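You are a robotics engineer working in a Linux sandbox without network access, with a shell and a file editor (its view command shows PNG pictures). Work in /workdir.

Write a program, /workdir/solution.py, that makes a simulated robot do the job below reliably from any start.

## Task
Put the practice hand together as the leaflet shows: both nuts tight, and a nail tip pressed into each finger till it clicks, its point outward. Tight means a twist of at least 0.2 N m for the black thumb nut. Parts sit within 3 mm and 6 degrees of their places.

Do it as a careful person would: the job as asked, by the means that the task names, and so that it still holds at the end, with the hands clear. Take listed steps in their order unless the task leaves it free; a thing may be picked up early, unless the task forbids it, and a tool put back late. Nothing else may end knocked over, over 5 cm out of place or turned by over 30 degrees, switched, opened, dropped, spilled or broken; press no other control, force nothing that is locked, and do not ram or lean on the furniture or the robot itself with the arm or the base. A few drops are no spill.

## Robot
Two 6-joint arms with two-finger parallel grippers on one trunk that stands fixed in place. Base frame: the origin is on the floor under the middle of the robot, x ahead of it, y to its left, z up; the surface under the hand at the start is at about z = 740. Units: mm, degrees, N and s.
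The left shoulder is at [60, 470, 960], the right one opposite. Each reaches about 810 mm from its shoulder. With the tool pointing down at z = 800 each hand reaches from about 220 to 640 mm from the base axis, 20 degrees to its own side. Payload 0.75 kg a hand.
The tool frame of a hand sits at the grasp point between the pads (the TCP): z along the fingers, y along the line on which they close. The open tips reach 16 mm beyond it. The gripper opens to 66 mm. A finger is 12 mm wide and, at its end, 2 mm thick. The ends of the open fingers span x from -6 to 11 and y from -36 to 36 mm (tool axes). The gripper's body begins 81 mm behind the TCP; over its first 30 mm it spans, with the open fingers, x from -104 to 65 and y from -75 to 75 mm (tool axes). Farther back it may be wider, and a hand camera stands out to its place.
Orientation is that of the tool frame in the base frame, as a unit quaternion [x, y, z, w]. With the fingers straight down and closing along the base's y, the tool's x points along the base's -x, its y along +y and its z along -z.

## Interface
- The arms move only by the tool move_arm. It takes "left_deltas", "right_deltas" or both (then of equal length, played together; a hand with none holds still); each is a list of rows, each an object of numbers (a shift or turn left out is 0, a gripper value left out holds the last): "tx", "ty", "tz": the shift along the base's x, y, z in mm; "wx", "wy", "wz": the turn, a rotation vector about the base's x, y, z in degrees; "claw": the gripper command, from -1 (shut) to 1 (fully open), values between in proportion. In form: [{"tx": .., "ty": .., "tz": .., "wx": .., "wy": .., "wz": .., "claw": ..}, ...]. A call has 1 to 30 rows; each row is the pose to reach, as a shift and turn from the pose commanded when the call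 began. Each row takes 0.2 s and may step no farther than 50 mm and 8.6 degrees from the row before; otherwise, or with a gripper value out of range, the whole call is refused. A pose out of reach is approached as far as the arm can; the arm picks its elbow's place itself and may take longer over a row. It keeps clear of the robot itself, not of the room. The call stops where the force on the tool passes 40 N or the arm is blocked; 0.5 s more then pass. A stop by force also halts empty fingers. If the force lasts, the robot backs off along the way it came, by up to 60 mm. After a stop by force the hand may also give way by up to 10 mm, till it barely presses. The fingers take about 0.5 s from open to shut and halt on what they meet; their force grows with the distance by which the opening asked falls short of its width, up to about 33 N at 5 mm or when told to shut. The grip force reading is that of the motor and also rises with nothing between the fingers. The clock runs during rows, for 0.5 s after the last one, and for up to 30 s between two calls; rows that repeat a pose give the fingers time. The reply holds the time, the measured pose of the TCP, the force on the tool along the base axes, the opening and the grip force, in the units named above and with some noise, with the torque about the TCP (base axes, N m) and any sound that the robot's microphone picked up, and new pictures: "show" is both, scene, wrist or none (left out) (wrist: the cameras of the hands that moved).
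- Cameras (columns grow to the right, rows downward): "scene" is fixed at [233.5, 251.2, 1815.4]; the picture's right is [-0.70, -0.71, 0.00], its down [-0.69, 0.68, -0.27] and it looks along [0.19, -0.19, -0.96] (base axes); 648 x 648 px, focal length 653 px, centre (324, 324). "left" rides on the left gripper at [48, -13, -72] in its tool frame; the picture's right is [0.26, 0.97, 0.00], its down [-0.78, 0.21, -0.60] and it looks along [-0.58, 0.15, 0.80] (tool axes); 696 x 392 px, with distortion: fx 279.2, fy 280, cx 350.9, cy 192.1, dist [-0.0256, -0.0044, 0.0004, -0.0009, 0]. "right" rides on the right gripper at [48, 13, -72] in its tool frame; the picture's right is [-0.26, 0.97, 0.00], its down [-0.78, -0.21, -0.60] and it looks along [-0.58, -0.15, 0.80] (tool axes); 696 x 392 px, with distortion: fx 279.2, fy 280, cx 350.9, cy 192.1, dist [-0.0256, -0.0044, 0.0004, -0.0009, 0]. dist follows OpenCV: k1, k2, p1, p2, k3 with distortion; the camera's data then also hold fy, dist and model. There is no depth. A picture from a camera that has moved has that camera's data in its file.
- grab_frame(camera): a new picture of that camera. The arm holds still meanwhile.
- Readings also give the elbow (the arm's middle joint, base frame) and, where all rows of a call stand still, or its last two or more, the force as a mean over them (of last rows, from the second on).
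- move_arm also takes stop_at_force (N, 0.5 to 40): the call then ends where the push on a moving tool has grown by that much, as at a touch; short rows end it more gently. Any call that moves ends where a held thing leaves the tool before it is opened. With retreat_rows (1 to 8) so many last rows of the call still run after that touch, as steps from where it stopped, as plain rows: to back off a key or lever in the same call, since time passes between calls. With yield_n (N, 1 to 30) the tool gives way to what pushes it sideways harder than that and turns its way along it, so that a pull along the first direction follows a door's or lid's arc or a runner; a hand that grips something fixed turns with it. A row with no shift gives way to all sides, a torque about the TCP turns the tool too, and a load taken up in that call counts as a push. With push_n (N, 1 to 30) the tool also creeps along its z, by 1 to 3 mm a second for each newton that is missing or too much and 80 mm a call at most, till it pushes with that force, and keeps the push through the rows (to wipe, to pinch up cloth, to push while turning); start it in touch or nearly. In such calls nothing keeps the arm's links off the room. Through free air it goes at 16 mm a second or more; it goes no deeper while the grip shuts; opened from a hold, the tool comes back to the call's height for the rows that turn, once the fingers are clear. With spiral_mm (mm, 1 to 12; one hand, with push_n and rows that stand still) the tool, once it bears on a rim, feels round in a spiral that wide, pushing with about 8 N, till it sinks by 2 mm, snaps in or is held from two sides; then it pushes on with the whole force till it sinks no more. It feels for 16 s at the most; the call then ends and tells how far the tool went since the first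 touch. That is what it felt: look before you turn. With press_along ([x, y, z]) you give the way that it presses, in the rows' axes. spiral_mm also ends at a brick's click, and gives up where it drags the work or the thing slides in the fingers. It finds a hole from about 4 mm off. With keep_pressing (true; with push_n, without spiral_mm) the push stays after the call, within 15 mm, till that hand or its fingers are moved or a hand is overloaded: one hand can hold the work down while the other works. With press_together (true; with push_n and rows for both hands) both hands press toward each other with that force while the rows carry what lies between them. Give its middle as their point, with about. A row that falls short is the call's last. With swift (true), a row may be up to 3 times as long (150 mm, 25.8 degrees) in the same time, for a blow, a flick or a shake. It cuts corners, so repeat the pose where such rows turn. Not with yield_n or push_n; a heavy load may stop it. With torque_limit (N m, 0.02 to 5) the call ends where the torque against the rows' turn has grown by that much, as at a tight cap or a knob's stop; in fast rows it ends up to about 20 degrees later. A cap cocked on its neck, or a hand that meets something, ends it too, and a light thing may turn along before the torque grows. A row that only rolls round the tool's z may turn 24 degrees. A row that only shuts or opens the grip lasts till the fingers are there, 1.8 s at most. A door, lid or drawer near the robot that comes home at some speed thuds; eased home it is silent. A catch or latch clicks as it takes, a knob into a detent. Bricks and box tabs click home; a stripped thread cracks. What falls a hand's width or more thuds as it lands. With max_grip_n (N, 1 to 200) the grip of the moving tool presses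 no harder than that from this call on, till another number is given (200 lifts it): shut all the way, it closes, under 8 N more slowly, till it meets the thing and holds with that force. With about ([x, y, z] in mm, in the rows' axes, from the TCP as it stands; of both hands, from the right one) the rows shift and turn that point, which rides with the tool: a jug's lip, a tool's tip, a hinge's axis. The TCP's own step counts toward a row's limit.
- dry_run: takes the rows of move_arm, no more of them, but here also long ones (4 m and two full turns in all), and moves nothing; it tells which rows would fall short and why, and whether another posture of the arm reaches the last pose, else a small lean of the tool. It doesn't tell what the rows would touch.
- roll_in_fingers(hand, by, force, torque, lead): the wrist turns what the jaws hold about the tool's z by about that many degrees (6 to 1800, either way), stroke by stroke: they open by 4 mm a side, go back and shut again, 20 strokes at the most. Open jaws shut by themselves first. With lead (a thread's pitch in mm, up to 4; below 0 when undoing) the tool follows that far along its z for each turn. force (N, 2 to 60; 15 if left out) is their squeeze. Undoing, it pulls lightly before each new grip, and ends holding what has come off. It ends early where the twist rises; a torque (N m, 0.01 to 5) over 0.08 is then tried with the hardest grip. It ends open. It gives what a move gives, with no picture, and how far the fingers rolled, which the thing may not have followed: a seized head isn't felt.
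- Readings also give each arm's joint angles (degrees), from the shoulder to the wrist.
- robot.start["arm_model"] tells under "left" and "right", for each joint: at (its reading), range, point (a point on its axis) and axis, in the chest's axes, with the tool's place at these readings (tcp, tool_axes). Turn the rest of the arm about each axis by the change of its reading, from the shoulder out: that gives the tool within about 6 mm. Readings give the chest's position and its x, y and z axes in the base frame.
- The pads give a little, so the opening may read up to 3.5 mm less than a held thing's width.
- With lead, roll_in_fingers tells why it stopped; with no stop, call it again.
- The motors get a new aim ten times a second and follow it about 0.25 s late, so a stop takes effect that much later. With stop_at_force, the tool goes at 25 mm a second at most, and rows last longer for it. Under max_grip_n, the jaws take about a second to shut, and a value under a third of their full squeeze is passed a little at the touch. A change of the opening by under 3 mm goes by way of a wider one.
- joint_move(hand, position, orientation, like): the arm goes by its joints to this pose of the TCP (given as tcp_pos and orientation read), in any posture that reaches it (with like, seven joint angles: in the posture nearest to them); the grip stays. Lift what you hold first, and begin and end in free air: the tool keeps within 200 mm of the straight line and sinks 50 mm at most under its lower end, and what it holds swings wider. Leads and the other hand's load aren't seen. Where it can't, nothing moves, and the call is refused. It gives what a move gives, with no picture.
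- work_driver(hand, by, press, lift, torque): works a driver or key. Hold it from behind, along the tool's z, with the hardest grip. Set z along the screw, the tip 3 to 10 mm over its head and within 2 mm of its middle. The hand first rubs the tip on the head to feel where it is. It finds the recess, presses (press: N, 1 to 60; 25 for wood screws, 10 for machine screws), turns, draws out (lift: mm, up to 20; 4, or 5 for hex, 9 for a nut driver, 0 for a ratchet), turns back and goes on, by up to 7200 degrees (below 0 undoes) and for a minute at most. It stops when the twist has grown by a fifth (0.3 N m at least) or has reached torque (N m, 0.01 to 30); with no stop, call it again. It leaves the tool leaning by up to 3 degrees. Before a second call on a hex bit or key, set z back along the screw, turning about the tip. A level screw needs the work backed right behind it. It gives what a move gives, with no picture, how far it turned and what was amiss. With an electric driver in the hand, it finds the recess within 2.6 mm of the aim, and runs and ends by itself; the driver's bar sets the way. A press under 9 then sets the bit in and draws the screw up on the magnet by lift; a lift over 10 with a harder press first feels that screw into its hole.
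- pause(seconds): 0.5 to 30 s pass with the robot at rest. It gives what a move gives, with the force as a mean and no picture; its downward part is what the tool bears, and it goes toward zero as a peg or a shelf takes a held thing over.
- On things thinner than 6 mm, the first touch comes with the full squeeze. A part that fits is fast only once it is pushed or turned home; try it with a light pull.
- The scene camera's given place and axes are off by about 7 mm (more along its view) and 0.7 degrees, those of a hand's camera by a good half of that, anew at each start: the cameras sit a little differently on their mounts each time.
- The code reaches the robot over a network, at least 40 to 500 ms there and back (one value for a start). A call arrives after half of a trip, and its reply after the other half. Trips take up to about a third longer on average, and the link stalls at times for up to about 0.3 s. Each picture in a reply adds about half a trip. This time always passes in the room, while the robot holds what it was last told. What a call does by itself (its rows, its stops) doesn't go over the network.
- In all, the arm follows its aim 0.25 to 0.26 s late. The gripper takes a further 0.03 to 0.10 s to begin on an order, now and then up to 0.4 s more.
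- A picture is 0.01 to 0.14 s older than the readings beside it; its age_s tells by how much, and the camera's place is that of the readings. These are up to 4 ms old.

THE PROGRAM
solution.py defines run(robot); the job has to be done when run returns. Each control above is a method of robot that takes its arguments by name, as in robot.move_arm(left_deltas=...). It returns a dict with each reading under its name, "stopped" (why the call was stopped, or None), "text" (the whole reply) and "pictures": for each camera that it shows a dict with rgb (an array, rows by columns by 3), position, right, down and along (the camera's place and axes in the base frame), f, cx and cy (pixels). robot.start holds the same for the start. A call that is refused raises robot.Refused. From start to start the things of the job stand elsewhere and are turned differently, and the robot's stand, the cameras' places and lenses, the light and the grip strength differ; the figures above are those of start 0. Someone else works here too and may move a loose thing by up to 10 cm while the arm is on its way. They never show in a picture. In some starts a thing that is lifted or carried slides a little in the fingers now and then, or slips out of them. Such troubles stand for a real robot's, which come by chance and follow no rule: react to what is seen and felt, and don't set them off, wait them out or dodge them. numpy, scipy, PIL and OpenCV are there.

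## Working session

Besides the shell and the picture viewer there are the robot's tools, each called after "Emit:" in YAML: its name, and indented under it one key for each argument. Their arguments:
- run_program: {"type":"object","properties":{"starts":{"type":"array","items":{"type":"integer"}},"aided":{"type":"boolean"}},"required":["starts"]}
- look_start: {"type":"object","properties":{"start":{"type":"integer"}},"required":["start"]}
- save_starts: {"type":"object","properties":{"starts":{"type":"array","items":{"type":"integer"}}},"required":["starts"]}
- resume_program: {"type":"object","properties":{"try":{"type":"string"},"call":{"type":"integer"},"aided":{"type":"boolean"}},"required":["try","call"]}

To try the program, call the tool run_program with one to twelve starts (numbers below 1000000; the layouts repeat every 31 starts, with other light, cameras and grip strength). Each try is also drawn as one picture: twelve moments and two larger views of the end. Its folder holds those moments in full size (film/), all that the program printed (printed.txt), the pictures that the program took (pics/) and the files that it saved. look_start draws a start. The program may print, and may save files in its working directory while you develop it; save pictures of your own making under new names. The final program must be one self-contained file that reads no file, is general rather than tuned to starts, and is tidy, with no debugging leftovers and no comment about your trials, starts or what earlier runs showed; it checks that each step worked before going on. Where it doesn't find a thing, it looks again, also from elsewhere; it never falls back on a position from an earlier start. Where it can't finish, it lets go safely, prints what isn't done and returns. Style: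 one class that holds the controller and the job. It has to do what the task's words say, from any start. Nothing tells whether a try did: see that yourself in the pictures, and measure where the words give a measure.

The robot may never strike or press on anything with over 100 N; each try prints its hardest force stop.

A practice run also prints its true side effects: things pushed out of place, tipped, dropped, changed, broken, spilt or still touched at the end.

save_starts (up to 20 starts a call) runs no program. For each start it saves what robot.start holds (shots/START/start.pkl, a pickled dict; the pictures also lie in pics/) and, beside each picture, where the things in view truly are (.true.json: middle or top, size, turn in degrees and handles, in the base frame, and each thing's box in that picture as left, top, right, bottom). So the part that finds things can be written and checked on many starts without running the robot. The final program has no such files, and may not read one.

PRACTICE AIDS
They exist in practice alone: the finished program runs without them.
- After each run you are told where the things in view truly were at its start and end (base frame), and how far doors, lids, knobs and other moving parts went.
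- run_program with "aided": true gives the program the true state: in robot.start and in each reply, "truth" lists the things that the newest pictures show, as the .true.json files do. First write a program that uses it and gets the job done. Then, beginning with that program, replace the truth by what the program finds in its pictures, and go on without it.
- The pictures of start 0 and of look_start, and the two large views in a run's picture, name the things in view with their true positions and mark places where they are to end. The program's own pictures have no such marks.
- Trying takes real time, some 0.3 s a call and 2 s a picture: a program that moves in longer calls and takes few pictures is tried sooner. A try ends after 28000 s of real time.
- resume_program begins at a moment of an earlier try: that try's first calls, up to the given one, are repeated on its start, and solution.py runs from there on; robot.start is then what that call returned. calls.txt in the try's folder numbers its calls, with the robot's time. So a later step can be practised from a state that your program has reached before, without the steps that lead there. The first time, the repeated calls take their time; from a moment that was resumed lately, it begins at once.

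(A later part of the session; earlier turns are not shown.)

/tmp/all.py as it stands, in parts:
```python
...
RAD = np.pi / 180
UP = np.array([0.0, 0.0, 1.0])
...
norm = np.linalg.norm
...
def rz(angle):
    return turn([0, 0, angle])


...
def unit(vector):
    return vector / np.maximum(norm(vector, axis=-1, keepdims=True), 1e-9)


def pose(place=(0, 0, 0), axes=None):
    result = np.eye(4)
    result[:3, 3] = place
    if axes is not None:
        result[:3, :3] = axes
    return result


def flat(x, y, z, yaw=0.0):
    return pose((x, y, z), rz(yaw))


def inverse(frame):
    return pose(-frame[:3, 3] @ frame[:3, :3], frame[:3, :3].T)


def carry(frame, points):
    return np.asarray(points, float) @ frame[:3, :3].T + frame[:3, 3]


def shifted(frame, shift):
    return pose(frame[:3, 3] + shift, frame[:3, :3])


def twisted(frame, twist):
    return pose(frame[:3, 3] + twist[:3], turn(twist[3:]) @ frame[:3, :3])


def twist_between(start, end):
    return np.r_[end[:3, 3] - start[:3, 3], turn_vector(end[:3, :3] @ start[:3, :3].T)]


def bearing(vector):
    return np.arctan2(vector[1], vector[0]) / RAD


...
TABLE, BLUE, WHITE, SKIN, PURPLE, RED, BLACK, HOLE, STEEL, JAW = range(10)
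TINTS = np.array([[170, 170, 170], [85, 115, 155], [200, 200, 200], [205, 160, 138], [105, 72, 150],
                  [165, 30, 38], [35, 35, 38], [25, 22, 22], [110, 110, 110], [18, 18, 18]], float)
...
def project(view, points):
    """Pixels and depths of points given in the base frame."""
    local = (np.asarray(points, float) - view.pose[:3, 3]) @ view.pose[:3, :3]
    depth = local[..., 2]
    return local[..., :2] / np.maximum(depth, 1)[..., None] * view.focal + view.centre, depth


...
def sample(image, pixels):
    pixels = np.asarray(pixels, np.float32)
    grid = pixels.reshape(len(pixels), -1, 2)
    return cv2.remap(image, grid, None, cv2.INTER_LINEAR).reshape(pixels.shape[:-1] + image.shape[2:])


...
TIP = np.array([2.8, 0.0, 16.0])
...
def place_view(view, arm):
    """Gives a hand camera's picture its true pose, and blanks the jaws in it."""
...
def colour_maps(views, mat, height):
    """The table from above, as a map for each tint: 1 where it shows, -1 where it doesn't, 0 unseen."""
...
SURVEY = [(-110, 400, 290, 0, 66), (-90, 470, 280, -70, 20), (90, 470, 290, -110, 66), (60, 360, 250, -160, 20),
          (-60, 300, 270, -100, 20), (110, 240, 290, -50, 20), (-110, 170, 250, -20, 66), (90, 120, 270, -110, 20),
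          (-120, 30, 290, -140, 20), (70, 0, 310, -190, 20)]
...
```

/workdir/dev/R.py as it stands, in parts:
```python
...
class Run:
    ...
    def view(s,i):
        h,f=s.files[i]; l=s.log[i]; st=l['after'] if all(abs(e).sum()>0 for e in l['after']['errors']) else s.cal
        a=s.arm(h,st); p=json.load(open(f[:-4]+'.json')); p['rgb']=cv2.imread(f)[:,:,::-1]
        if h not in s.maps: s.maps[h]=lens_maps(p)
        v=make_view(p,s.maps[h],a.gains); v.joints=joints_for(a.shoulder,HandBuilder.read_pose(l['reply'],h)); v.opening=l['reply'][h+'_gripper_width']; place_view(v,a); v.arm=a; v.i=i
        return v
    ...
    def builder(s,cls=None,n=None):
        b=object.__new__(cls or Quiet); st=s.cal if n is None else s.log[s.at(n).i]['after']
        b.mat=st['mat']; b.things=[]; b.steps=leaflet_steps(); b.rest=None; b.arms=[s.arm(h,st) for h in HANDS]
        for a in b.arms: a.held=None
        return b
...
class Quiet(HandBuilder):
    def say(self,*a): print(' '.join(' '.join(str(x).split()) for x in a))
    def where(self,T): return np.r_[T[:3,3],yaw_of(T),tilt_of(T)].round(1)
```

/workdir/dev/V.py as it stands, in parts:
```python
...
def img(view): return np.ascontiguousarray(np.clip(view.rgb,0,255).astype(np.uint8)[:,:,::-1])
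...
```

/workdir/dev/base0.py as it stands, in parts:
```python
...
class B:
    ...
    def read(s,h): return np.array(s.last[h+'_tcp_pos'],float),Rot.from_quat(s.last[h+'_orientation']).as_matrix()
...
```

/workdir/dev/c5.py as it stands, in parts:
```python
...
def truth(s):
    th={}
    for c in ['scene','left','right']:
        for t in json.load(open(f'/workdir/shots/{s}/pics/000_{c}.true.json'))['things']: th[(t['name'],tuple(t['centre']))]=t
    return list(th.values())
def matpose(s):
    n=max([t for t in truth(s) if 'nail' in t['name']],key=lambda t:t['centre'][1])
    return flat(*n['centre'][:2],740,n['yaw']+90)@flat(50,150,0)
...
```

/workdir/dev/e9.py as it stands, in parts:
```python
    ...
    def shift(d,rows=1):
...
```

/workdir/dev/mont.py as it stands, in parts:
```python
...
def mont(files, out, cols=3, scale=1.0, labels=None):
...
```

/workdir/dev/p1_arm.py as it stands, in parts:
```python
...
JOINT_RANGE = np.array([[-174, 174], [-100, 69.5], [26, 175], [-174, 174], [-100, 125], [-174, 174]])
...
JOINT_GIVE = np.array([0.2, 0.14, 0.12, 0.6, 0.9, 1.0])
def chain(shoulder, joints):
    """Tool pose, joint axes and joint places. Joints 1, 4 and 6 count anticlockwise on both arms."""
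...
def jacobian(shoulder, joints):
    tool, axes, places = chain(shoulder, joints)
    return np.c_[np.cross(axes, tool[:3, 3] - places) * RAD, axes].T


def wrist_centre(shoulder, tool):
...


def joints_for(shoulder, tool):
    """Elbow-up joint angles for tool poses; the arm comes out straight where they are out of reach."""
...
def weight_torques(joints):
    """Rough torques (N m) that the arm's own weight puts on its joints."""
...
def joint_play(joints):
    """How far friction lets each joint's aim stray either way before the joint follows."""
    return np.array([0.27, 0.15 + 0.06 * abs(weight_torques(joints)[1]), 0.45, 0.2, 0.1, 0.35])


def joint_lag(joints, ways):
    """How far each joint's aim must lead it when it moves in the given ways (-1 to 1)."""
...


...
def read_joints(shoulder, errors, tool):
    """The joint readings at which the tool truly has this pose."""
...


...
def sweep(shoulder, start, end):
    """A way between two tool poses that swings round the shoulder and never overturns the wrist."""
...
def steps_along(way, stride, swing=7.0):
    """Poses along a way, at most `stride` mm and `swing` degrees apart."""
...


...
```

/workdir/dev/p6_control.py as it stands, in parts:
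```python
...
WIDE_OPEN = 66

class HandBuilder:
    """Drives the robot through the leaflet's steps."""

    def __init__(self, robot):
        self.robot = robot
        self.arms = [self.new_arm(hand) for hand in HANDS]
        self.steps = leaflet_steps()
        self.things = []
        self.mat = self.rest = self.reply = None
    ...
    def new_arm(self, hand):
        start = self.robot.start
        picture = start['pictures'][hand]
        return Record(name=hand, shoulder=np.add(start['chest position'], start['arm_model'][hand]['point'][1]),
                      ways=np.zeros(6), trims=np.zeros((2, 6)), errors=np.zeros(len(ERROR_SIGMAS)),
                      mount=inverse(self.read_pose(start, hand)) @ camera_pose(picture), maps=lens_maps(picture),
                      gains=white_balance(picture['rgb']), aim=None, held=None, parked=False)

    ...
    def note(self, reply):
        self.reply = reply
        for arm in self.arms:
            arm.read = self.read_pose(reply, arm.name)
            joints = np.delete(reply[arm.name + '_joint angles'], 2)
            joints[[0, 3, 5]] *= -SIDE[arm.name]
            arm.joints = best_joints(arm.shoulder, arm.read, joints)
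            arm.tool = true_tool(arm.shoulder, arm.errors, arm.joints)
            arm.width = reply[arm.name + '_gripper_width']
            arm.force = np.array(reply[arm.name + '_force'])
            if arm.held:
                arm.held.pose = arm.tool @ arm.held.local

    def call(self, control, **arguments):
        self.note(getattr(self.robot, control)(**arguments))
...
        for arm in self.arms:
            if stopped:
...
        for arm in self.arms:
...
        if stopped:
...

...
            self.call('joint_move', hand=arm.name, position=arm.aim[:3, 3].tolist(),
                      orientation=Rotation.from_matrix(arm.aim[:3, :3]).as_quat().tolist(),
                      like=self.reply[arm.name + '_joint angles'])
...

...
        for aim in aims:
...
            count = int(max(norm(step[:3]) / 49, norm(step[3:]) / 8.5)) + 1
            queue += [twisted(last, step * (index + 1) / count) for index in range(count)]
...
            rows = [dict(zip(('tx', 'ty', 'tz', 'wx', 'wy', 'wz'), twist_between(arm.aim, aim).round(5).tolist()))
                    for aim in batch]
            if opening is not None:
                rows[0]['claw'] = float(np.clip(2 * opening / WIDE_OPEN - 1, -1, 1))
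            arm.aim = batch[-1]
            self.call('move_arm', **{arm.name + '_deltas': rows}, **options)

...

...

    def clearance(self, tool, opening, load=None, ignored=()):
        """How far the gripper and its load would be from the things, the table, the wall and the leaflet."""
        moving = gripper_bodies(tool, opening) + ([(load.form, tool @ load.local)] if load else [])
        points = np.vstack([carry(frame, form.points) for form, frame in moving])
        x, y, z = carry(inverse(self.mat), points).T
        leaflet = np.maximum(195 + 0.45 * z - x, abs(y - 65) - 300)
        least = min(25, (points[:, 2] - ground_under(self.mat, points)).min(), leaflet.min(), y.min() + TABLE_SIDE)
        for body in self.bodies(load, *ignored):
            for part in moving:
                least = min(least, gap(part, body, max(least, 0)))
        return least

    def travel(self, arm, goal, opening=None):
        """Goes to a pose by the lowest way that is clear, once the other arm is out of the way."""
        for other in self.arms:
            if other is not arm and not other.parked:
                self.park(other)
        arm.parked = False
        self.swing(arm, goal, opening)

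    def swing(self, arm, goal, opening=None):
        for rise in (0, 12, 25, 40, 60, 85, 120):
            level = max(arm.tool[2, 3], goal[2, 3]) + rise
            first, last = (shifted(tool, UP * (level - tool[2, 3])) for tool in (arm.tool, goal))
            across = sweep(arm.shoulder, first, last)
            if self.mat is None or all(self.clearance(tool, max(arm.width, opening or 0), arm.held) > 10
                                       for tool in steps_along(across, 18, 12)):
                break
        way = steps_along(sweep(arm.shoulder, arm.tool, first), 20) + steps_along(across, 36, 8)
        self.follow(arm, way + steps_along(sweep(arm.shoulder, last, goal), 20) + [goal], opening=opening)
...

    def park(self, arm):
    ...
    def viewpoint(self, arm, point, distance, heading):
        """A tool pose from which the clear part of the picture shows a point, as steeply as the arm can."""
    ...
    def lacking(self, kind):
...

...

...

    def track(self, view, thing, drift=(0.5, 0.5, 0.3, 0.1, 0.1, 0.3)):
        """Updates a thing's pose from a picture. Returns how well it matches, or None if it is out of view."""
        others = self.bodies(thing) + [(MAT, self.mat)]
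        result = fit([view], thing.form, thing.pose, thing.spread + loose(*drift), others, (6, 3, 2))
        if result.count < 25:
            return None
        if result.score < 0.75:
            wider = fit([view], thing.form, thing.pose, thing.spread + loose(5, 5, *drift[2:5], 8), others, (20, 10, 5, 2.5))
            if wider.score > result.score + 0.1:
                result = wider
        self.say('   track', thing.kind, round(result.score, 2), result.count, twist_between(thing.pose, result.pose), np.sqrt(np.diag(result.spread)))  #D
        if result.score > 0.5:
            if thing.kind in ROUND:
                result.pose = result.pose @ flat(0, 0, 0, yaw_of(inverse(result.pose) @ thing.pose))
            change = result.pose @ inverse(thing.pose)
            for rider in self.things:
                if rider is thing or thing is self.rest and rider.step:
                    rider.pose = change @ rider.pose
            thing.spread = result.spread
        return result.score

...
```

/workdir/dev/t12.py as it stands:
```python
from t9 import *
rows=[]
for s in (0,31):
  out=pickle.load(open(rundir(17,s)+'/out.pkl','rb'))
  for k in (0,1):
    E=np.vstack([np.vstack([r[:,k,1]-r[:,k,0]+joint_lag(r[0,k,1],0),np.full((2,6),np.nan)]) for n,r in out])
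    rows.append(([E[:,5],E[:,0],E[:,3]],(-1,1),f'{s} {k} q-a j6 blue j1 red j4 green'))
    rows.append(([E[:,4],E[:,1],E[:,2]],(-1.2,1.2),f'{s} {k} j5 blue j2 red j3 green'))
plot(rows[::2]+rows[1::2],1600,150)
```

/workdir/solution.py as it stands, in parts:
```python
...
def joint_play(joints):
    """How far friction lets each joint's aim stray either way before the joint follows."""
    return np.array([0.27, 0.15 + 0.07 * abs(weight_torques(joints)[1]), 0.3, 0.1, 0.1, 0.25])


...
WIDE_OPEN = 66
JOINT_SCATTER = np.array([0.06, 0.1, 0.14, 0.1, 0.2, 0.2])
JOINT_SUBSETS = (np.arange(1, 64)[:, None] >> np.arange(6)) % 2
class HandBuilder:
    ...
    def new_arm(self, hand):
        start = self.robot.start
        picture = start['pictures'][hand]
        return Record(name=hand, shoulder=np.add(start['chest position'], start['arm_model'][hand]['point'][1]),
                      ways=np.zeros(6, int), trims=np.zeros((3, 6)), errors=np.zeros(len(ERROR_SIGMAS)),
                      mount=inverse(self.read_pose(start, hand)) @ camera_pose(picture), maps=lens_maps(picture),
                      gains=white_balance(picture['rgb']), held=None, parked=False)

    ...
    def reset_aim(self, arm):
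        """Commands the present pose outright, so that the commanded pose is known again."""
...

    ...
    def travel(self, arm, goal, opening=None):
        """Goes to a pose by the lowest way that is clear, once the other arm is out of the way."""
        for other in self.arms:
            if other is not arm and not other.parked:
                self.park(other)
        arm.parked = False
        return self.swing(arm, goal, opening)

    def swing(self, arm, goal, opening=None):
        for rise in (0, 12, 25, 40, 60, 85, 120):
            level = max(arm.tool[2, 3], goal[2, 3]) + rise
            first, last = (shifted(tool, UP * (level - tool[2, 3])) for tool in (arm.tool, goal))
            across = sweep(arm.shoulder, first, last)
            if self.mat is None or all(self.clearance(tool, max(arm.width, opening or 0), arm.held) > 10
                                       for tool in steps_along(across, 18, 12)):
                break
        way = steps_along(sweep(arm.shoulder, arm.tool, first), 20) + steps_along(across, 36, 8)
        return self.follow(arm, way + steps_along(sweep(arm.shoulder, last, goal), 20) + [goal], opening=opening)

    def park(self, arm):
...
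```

Emit:
run_program:
  starts: [0,31]

```text
start 0: the program ran to its end; ended at 253 s after 267 calls; force stops 0; side effects: none; picture: runs/017_start0/film.png
truly, at the start (base frame, mm): hand rest middle [461.0, 25.0, 784.0], turned -90.0 degrees; round riser middle [294.0, 133.0, 749.0], turned -126.0 degrees; round riser middle [286.0, -86.0, 749.0], turned 83.0 degrees; finger bolster middle [320.0, 371.0, 760.0], turned 64.0 degrees; palm shell middle [517.0, 205.0, 755.0], turned -90.0 degrees; practice thumb middle [553.0, -327.0, 755.0], turned -65.0 degrees; medium practice finger middle [578.0, -139.0, 755.0], turned 74.0 degrees; long practice finger middle [333.0, -429.0, 749.0], turned 116.0 degrees; medium practice finger middle [498.0, -90.0, 755.0], turned 93.0 degrees; short practice finger middle [583.0, -422.0, 749.0], turned -153.0 degrees; domed hand shell middle [547.0, 370.0, 753.0], turned -133.0 degrees; black thumb nut middle [616.0, -236.0, 747.0], turned 127.0 degrees; black thumb nut middle [561.0, -264.0, 752.0], turned 22.0 degrees; red nail tip middle [408.0, -130.0, 757.0], turned -90.0 degrees; red nail tip middle [408.0, -180.0, 757.0], turned -90.0 degrees; red nail tip middle [408.0, -230.0, 757.0], turned -90.0 degrees
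truly, at the end (base frame, mm): hand rest middle [461.0, 25.0, 784.0], turned -90.0 degrees; round riser middle [294.0, 133.0, 749.0], turned -126.0 degrees; round riser middle [286.0, -86.0, 749.0], turned 83.0 degrees; finger bolster middle [320.0, 371.0, 760.0], turned 64.0 degrees; palm shell middle [517.0, 205.0, 755.0], turned -90.0 degrees; practice thumb middle [553.0, -327.0, 755.0], turned -65.0 degrees; medium practice finger middle [578.0, -139.0, 755.0], turned 74.0 degrees; long practice finger middle [333.0, -429.0, 749.0], turned 116.0 degrees; medium practice finger middle [498.0, -90.0, 755.0], turned 93.0 degrees; short practice finger middle [583.0, -422.0, 749.0], turned -153.0 degrees; domed hand shell middle [547.0, 370.0, 753.0], turned -133.0 degrees; black thumb nut middle [616.0, -236.0, 747.0], turned 127.0 degrees; black thumb nut middle [561.0, -264.0, 752.0], turned 22.0 degrees; red nail tip middle [408.0, -130.0, 757.0], turned -90.0 degrees; red nail tip middle [408.0, -180.0, 757.0], turned -90.0 degrees; red nail tip middle [408.0, -230.0, 757.0], turned -90.0 degrees
wall 143 cpu 2

start 31: the program ran to its end; ended at 277 s after 267 calls; force stops 0; side effects: none; picture: runs/017_start31/film.png
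truly, at the start (base frame, mm): hand rest middle [461.0, 25.0, 784.0], turned -90.0 degrees; round riser middle [294.0, 133.0, 749.0], turned -126.0 degrees; round riser middle [286.0, -86.0, 749.0], turned 83.0 degrees; finger bolster middle [320.0, 371.0, 760.0], turned 64.0 degrees; palm shell middle [517.0, 205.0, 755.0], turned -90.0 degrees; practice thumb middle [553.0, -327.0, 755.0], turned -65.0 degrees; medium practice finger middle [578.0, -139.0, 755.0], turned 74.0 degrees; long practice finger middle [333.0, -429.0, 749.0], turned 116.0 degrees; medium practice finger middle [498.0, -90.0, 755.0], turned 93.0 degrees; short practice finger middle [583.0, -422.0, 749.0], turned -153.0 degrees; domed hand shell middle [547.0, 370.0, 753.0], turned -133.0 degrees; black thumb nut middle [616.0, -236.0, 747.0], turned 127.0 degrees; black thumb nut middle [561.0, -264.0, 752.0], turned 22.0 degrees; red nail tip middle [408.0, -130.0, 757.0], turned -90.0 degrees; red nail tip middle [408.0, -180.0, 757.0], turned -90.0 degrees; red nail tip middle [408.0, -230.0, 757.0], turned -90.0 degrees
truly, at the end (base frame, mm): hand rest middle [461.0, 25.0, 784.0], turned -90.0 degrees; round riser middle [294.0, 133.0, 749.0], turned -126.0 degrees; finger bolster middle [320.0, 371.0, 760.0], turned 64.0 degrees; palm shell middle [517.0, 205.0, 755.0], turned -90.0 degrees; practice thumb middle [553.0, -327.0, 755.0], turned -65.0 degrees; medium practice finger middle [578.0, -139.0, 755.0], turned 74.0 degrees; long practice finger middle [333.0, -429.0, 749.0], turned 116.0 degrees; medium practice finger middle [498.0, -90.0, 755.0], turned 93.0 degrees; short practice finger middle [583.0, -422.0, 749.0], turned -153.0 degrees; domed hand shell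 middle [547.0, 370.0, 753.0], turned -133.0 degrees; black thumb nut middle [616.0, -236.0, 747.0], turned 127.0 degrees; black thumb nut middle [561.0, -264.0, 752.0], turned 22.0 degrees; red nail tip middle [408.0, -130.0, 757.0], turned -90.0 degrees; red nail tip middle [408.0, -180.0, 757.0], turned -90.0 degrees; red nail tip middle [408.0, -230.0, 757.0], turned -90.0 degrees; red nail tip middle [408.0, -280.0, 757.0], turned -90.0 degrees
wall 153 cpu 2
```

```bash
cd /workdir && python3 dev/t12.py
```

```text
(no output)
```

View /workdir/v/a.png

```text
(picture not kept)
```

```bash
cd /workdir
python3 - <<'E'
p='/workdir/dev/p6_control.py'; s=open(p).read()
a=s.index("JOINT_SCATTER"); b=s.index("class HandBuilder")
s=s[:a]+"\n\n"+s[b:]
s=s.replace("held=None, parked=False)","aim=None, held=None, parked=False)")
a=s.index("    def call(self, control"); b=s.index("    def clearance(")
s=s[:a]+'''    def call(self, control, **arguments):
        self.note(getattr(self.robot, control)(**arguments))
        stopped = self.reply['stopped']
        for arm in self.arms:
            if stopped:
                arm.aim = None
        for arm in self.arms:
            if arm.held and ('left the tool' in (stopped or '') or arm.width < arm.held.width / 2):
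                thing, arm.held = arm.held, None
                self.lose(thing, 'slipped out of the jaws')
        if stopped:
            raise RuntimeError(stopped)

    def aim_of(self, arm):
        """The commanded pose. Where it isn't known, the present pose is commanded outright."""
        if arm.aim is None:
            arm.aim = chain(arm.shoulder, self.lead(arm, arm.joints, 0))[0]
            self.call('joint_move', hand=arm.name, position=arm.aim[:3, 3].tolist(),
                      orientation=Rotation.from_matrix(arm.aim[:3, :3]).as_quat().tolist(),
                      like=self.reply[arm.name + '_joint angles'])
        return arm.aim

    def play(self, arm, aims, opening=None, **options):
        """Commands a series of poses."""
        queue = [self.aim_of(arm)]
        for aim in aims:
            last, step = queue[-1], twist_between(queue[-1], aim)
            count = int(max(norm(step[:3]) / 49, norm(step[3:]) / 8.5)) + 1
            queue += [twisted(last, step * (index + 1) / count) for index in range(count)]
        for first in range(1, len(queue), 30):
            batch = queue[first:first + 30]
            rows = [dict(zip(('tx', 'ty', 'tz', 'wx', 'wy', 'wz'), twist_between(arm.aim, aim).round(5).tolist()))
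                    for aim in batch]
            if opening is not None:
                rows[0]['claw'] = float(np.clip(2 * opening / WIDE_OPEN - 1, -1, 1))
            arm.aim = batch[-1]
            self.call('move_arm', **{arm.name + '_deltas': rows}, **options)

    def send(self, arm, joint_aims, **options):
        self.play(arm, [chain(arm.shoulder, np.clip(joints, *JOINT_RANGE.T))[0] for joints in joint_aims], **options)

    def hold(self, arm, **options):
        self.play(arm, [self.aim_of(arm)], **options)

    @staticmethod
    def lead(arm, joints, ways):
        """The aims that bring the joints to these angles, against weight and friction, as they move in `ways`."""
        return joints + joint_lag(joints, ways) + arm.trims[0] + arm.trims[1] * ways

    def press(self, arm, force, rows=3):
        """Bears on what the tool touches with this force; none takes the load off it."""
        torques = force @ jacobian(arm.shoulder, arm.joints)[:3] / RAD / 1000
        arm.ways = np.clip(torques / 0.5, -1, 1).round()
        easy = self.lead(arm, arm.joints, arm.ways)
        self.send(arm, [easy + torques * JOINT_GIVE * (row + 1) / rows for row in range(rows)])

    def follow(self, arm, tools, **options):
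        """Takes the tool through true poses."""
        aims, last = [], arm.joints
        for tool in tools:
            joints = read_joints(arm.shoulder, arm.errors, tool)
            moves = abs(joints - last) > 0.05
            arm.ways[moves] = np.sign(joints - last)[moves]
            last = np.where(moves, joints, last)
            aims.append(self.lead(arm, joints, arm.ways))
        self.send(arm, aims, **options)

    def learn_lag(self, arm):
        """After a move through free air, notes how far each joint has stayed behind its aim."""
        miss = np.clip(joints_for(arm.shoulder, arm.aim) - self.lead(arm, arm.joints, arm.ways), -0.5, 0.5)
        arm.trims += 0.08 * np.array([miss, miss * arm.ways])

    def glide(self, arm, goal, stride=8, **options):
        self.follow(arm, steps_along(sweep(arm.shoulder, arm.tool, goal), stride), **options)

    @staticmethod
    def short_of(arm, goal, height):
        """A pose above the goal and nearer the shoulder, from which no joint has to turn back."""
        return shifted(goal, height * (UP - 0.4 * unit(wrist_centre(arm.shoulder, goal) * [1, 1, 0])))

    def inch(self, arm, shift):
        """A small shift without any turn, in which the shoulder only sinks and the elbow only opens."""
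        _, axes, places = chain(arm.shoulder, arm.joints)
        slopes = np.cross(axes[:3], places[3] - places[:3]).T * RAD
        waist, _, elbow = np.linalg.solve(slopes, shift)
        elbow = min(elbow, 0)
        shoulder = max((shift[2] - slopes[2, 2] * elbow) / slopes[2, 1], 0)
        if abs(waist) > 0.025:
            slack = self.lead(arm, arm.joints, np.sign(waist))[0] - joints_for(arm.shoulder, arm.aim)[0]
            waist += slack * (slack * waist > 0)
        self.play(arm, [shifted(arm.aim, slopes @ [waist, shoulder, elbow] * share) for share in (0.6, 1)])

    def approach(self, arm, goal, point=TIP, tolerance=0.8):
        """Comes down on a pose so that a point of the tool meets its place. Returns the shift still lacking."""
        self.glide(arm, self.short_of(arm, goal, 7), 4)
        self.learn_lag(arm)
        outward = unit(wrist_centre(arm.shoulder, goal) * [1, 1, 0])
        trace = []  #D
        for _ in range(7):
            miss = carry(goal, point) - carry(arm.tool, point)
            trace.append((miss @ rz(bearing(outward))).round(1))  #D
            if miss[2] > -0.6 and norm((miss - outward * min(miss @ outward, 0))[:2]) < tolerance:
                break
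            self.inch(arm, 0.7 * miss)
        self.say('   approach', *trace, twist_between(arm.tool, goal)[3:].round(1))  #D
        return carry(goal, point) - carry(arm.tool, point)

'''+s[b:]
s=s.replace("ways=np.zeros(6, int), trims=np.zeros((3, 6))","ways=np.zeros(6), trims=np.zeros((2, 6))")
s=s.replace("""        return self.swing(arm, goal, opening)
""","""        self.swing(arm, goal, opening)
""")
s=s.replace("""        return self.follow(arm, way + steps_along(sweep(arm.shoulder, last, goal), 20) + [goal], opening=opening)
""","""        self.follow(arm, way + steps_along(sweep(arm.shoulder, last, goal), 20) + [goal], opening=opening)
        self.learn_lag(arm)
""")
s=s.replace("""        for arm in self.arms:
            self.reset_aim(arm)
""","")
s=s.replace("""    def track(self, view""","""    def lose(self, thing, how):
        self.things = [other for other in self.things if other is not thing]
        self.last_seen = thing.pose[:3, 3]
        raise RuntimeError(f'the {thing.kind} {how}')

    def track(self, view""")
open(p,'w').write(s)
p='/workdir/dev/p1_arm.py'; s=open(p).read()
s=s.replace("[0.27, 0.15 + 0.07 * abs(weight_torques(joints)[1]), 0.3, 0.1, 0.1, 0.25]","[0.27, 0.15 + 0.06 * abs(weight_torques(joints)[1]), 0.45, 0.2, 0.1, 0.35]")
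open(p,'w').write(s)
E
cat > dev/t13.py <<'E'
from R import *
import time
for n,st in [(10,5),(10,8),(10,15),(11,23),(11,54),(11,85),(11,116)]:
    r=Run(n,st); b=r.builder(); vs=[r.view(i) for i in r.idx[:20]]
    maps=colour_maps(vs,b.mat,16)
    im=sum(np.clip(maps[t]*.5+.5,0,1)[...,None]*TINTS[t] for t in (BLUE,WHITE,SKIN,PURPLE,RED))*(1-np.clip(maps[HOLE]*.5+.5,0,1))[...,None]
    cv2.imwrite(f'/tmp/m{st}.png',np.rot90(im.clip(0,255).astype(np.uint8)[::-1,:,::-1]))
    if st in(54,116): 
        for k in (3,5): cv2.imwrite(f'/tmp/v{st}_{k}.png',img(vs[k]))
mont([cv2.imread(f'/tmp/m{s}.png') for s in (8,15,54,116)]+[cv2.imread(f'/tmp/v{s}_{k}.png') for s in (54,116) for k in (3,5)],'/workdir/v/a.png',2,1)
E
python3 dev/t13.py; cat dev/mont.py; grep found runs/011_start116/trace.txt | cut -c9-60
```

```text
import sys, cv2, numpy as np
def mont(files, out, cols=3, scale=1.0, labels=None):
    ims=[cv2.imread(f) if isinstance(f,str) else f for f in files]
    ims=[cv2.resize(i,None,fx=scale,fy=scale,interpolation=cv2.INTER_AREA if scale<1 else cv2.INTER_CUBIC) for i in ims]
    h=max(i.shape[0] for i in ims); w=max(i.shape[1] for i in ims)
    rows=(len(ims)+cols-1)//cols
    M=np.zeros((rows*h,cols*w,3),np.uint8)
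    for k,i in enumerate(ims):
        r,c=divmod(k,cols); M[r*h:r*h+i.shape[0],c*w:c*w+i.shape[1]]=i
        if labels: cv2.putText(M,str(labels[k]),(c*w+4,r*h+16),0,0.55,(0,255,255),1,cv2.LINE_AA)
    cv2.imwrite(out,M)
if __name__=='__main__':
    mont(sys.argv[4:],sys.argv[1],int(sys.argv[2]),float(sys.argv[3]),[f.split('/')[-1][:-4] for f in sys.argv[4:]])
found rest 0.97 [441. 18.4 745.7 -88. 0.2]
found palm 0.82 [536. 200.9 746.3 179.5 0.1]
found dome 0.99 [623.5 355.8 746. 176.3 0.6]
found bolster 0.96 [378.3 210.8 745.7 163.6 0.2]
found thumb 0.99 [585.3 -447.1 739.9 -89.6 0.]
found long finger 0.94 [513.2 -371.2 746.1 -119.3 0.
found medium finger 0.94 [537.4 -237.9 746.2 179.5 0
found medium finger 0.9 [607.3 -62.3 745.8 77.4 0.]
found riser 0.95 [645.6 253.4 739.9 -1.9 0.]
found riser 0.79 [440.4 317.7 746.4 -0.6 0.1]
found nut 0.84 [616.3 -158.8 746. 1.1 0.1]
found nut 0.8 [318. 36.9 740.1 0.1 8.5]
found nail 0.99 [425.7 -332.7 757.9 179.6 0.]
found nail 0.98 [426.2 -282.7 758. 179.4 0.]
found nail 0.98 [426.6 -232.7 758.1 179.4 0.]
found nail 0.97 [427.5 -132.8 758.1 178.6 0.]
found nail 0.96 [427.2 -182.8 758.2 179.3 0.1]
```

View /workdir/v/a.png

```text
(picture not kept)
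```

```bash
cd /workdir && cat > dev/t14.py <<'E'
from R import *
from c5 import truth,matpose
P=np.array([carry(inverse(matpose(s)),t['centre']) for s in range(31) for t in truth(s)]); print(P.min(0),P.max(0))
r=Run(11,85); b=r.builder(); v0=r.view(r.idx[0]); arm=b.arms[0]
X,Y=np.meshgrid(np.arange(-195,216,15),np.arange(-10,561,15)); 
def cover(c,mats=(0,100)):
    out=[]
    for dx in mats:
        b.mat=flat(450+dx,20,746); pts=carry(b.mat,np.stack([X,Y,X*0+8],-1))
        T=b.viewpoint(arm,carry(b.mat,[c[0],c[1],0]),c[2],c[3])
        if T is None: return None
        v=Record(**vars(v0)); v.joints=read_joints(arm.shoulder,arm.errors,T); v.opening=c[4]; place_view(v,arm)
        px,d=project(v,pts); s=v.pose[:3,3]-pts; n=norm(s,axis=-1)
        out.append((sample(cv2.erode(v.clear,np.ones((15,15))),px)>.99)*(d>30)*(s[...,2]/n)**3*np.minimum(290/n,1))
    return np.array(out)
def val(Cs):
    S=np.sort(np.array(Cs),0); return -(np.maximum(.85-S[-1],0)**2).mean()-0.5*(np.maximum(.6-S[-2],0)**2).mean()
cur=[list(c) for c in SURVEY]+[[-160,300,280,-90,20],[-160,150,280,-120,20]]
C=[cover(c) for c in cur]; print(val(C[:10]),val(C))
rng=np.random.default_rng(0)
for it in range(5000):
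    k=rng.integers(len(cur)); c=list(cur[k])
    for j,st in enumerate((10,10,10,10)): c[j]+=int(st*round(rng.normal()*(2.5 if j!=2 else 1)))
    c[2]=int(np.clip(c[2],250,310)); c[3]=int(np.clip(c[3],-190,120))
    n=cover(c)
    if n is None: continue
    D=C[:k]+[n]+C[k+1:]
    if val(D)>val(C): C=D; cur[k]=c
print(val(C),sorted(cur,key=lambda c:-c[3]))
S=np.sort(np.array(C),0); print(np.percentile(S[-1],[0,1,5,25,50]),np.percentile(S[-2],[0,1,5,25,50]))
b.mat=flat(450,20,746)
for c in sorted(cur,key=lambda c:-c[3]):
    T=b.viewpoint(arm,carry(b.mat,[c[0],c[1],0]),c[2],c[3]); print(c,T[:3,3].round(),joints_for(arm.shoulder,T).round())
E
time python3 dev/t14.py
cat > dev/t15.py <<'E'
from R import *
r=Run(11,54); 
for k,pts in ((5,[(370,130),(340,170),(300,10),(100,20),(480,40),(150,100)]),(3,[(420,40),(500,160),(380,20)])):
    h,f=r.files[r.idx[k]]; im=cv2.imread(f)[:,:,::-1]; v=r.view(r.idx[k]); print(v.arm.gains,[im[y-2:y+3,x-2:x+3].mean((0,1)).round() for x,y in pts])
E
python3 dev/t15.py
```

```text
[-209.68 -489.76    6.  ] [186. 465.  44.]
-0.08062158998496273 -0.06390623602673526
-0.010143822139454417 [[-120, 440, 300, 0, 66], [-150, 340, 280, -20, 20], [-70, 200, 290, -40, 66], [100, 220, 290, -50, 20], [0, 510, 310, -110, 20], [50, 360, 290, -120, 20], [-70, 90, 280, -130, 20], [130, 470, 310, -180, 20], [230, 350, 290, -190, 66], [170, 40, 310, -190, 20], [-160, 100, 310, -190, 20], [90, 0, 310, -190, 20]]
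[0.37 0.61 0.69 0.81 0.89] [0.11 0.24 0.34 0.52 0.65]
[-120, 440, 300, 0, 66] [344. 451. 964.] [ -3.  -3. 113.  -1.  82.  -3.]
[-150, 340, 280, -20, 20] [312. 347. 944.] [-25.  -2. 117.  -1.  78.  -5.]
[-70, 200, 290, -40, 66] [386. 204. 954.] [-39.  22.  80.   0.  89.   1.]
[100, 220, 290, -50, 20] [533. 237. 954.] [-30.  33.  63.  11.  80. 108.]
[0, 510, 310, -110, 20] [436. 521. 974.] [  2.   3. 104.  12.  69. 108.]
[50, 360, 290, -120, 20] [485. 371. 954.] [-18.  16.  91.  12.  72.  98.]
[-70, 90, 280, -130, 20] [364. 103. 944.] [-55.  27.  74.  12.  82.  73.]
[130, 470, 310, -180, 20] [577. 507. 974.] [   8.   28.   67.  -10.   78. -126.]
[230, 350, 290, -190, 66] [650. 392. 951.] [  -4.   41.   51.  -10.   73. -127.]
[170, 40, 310, -190, 20] [558. 109. 961.] [-38.  37.  59.   7.  58. 149.]
[-160, 100, 310, -190, 20] [278. 132. 974.] [-62.   5. 101.  10.  67. 125.]
[90, 0, 310, -190, 20] [483.  75. 961.] [-46.  29.  72.   9.  54. 140.]
[0.96 1.   1.06] [array([255., 227., 197.]), array([255., 227., 196.]), array([254., 239., 213.]), array([255., 255., 255.]), array([253., 244., 231.]), array([142., 175., 214.])]
[0.96 1.   1.06] [array([254., 219., 192.]), array([104.,  67.,  41.]), array([254., 227., 202.])]
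real	0m29.773s
user	0m29.573s
sys	0m0.072s
```

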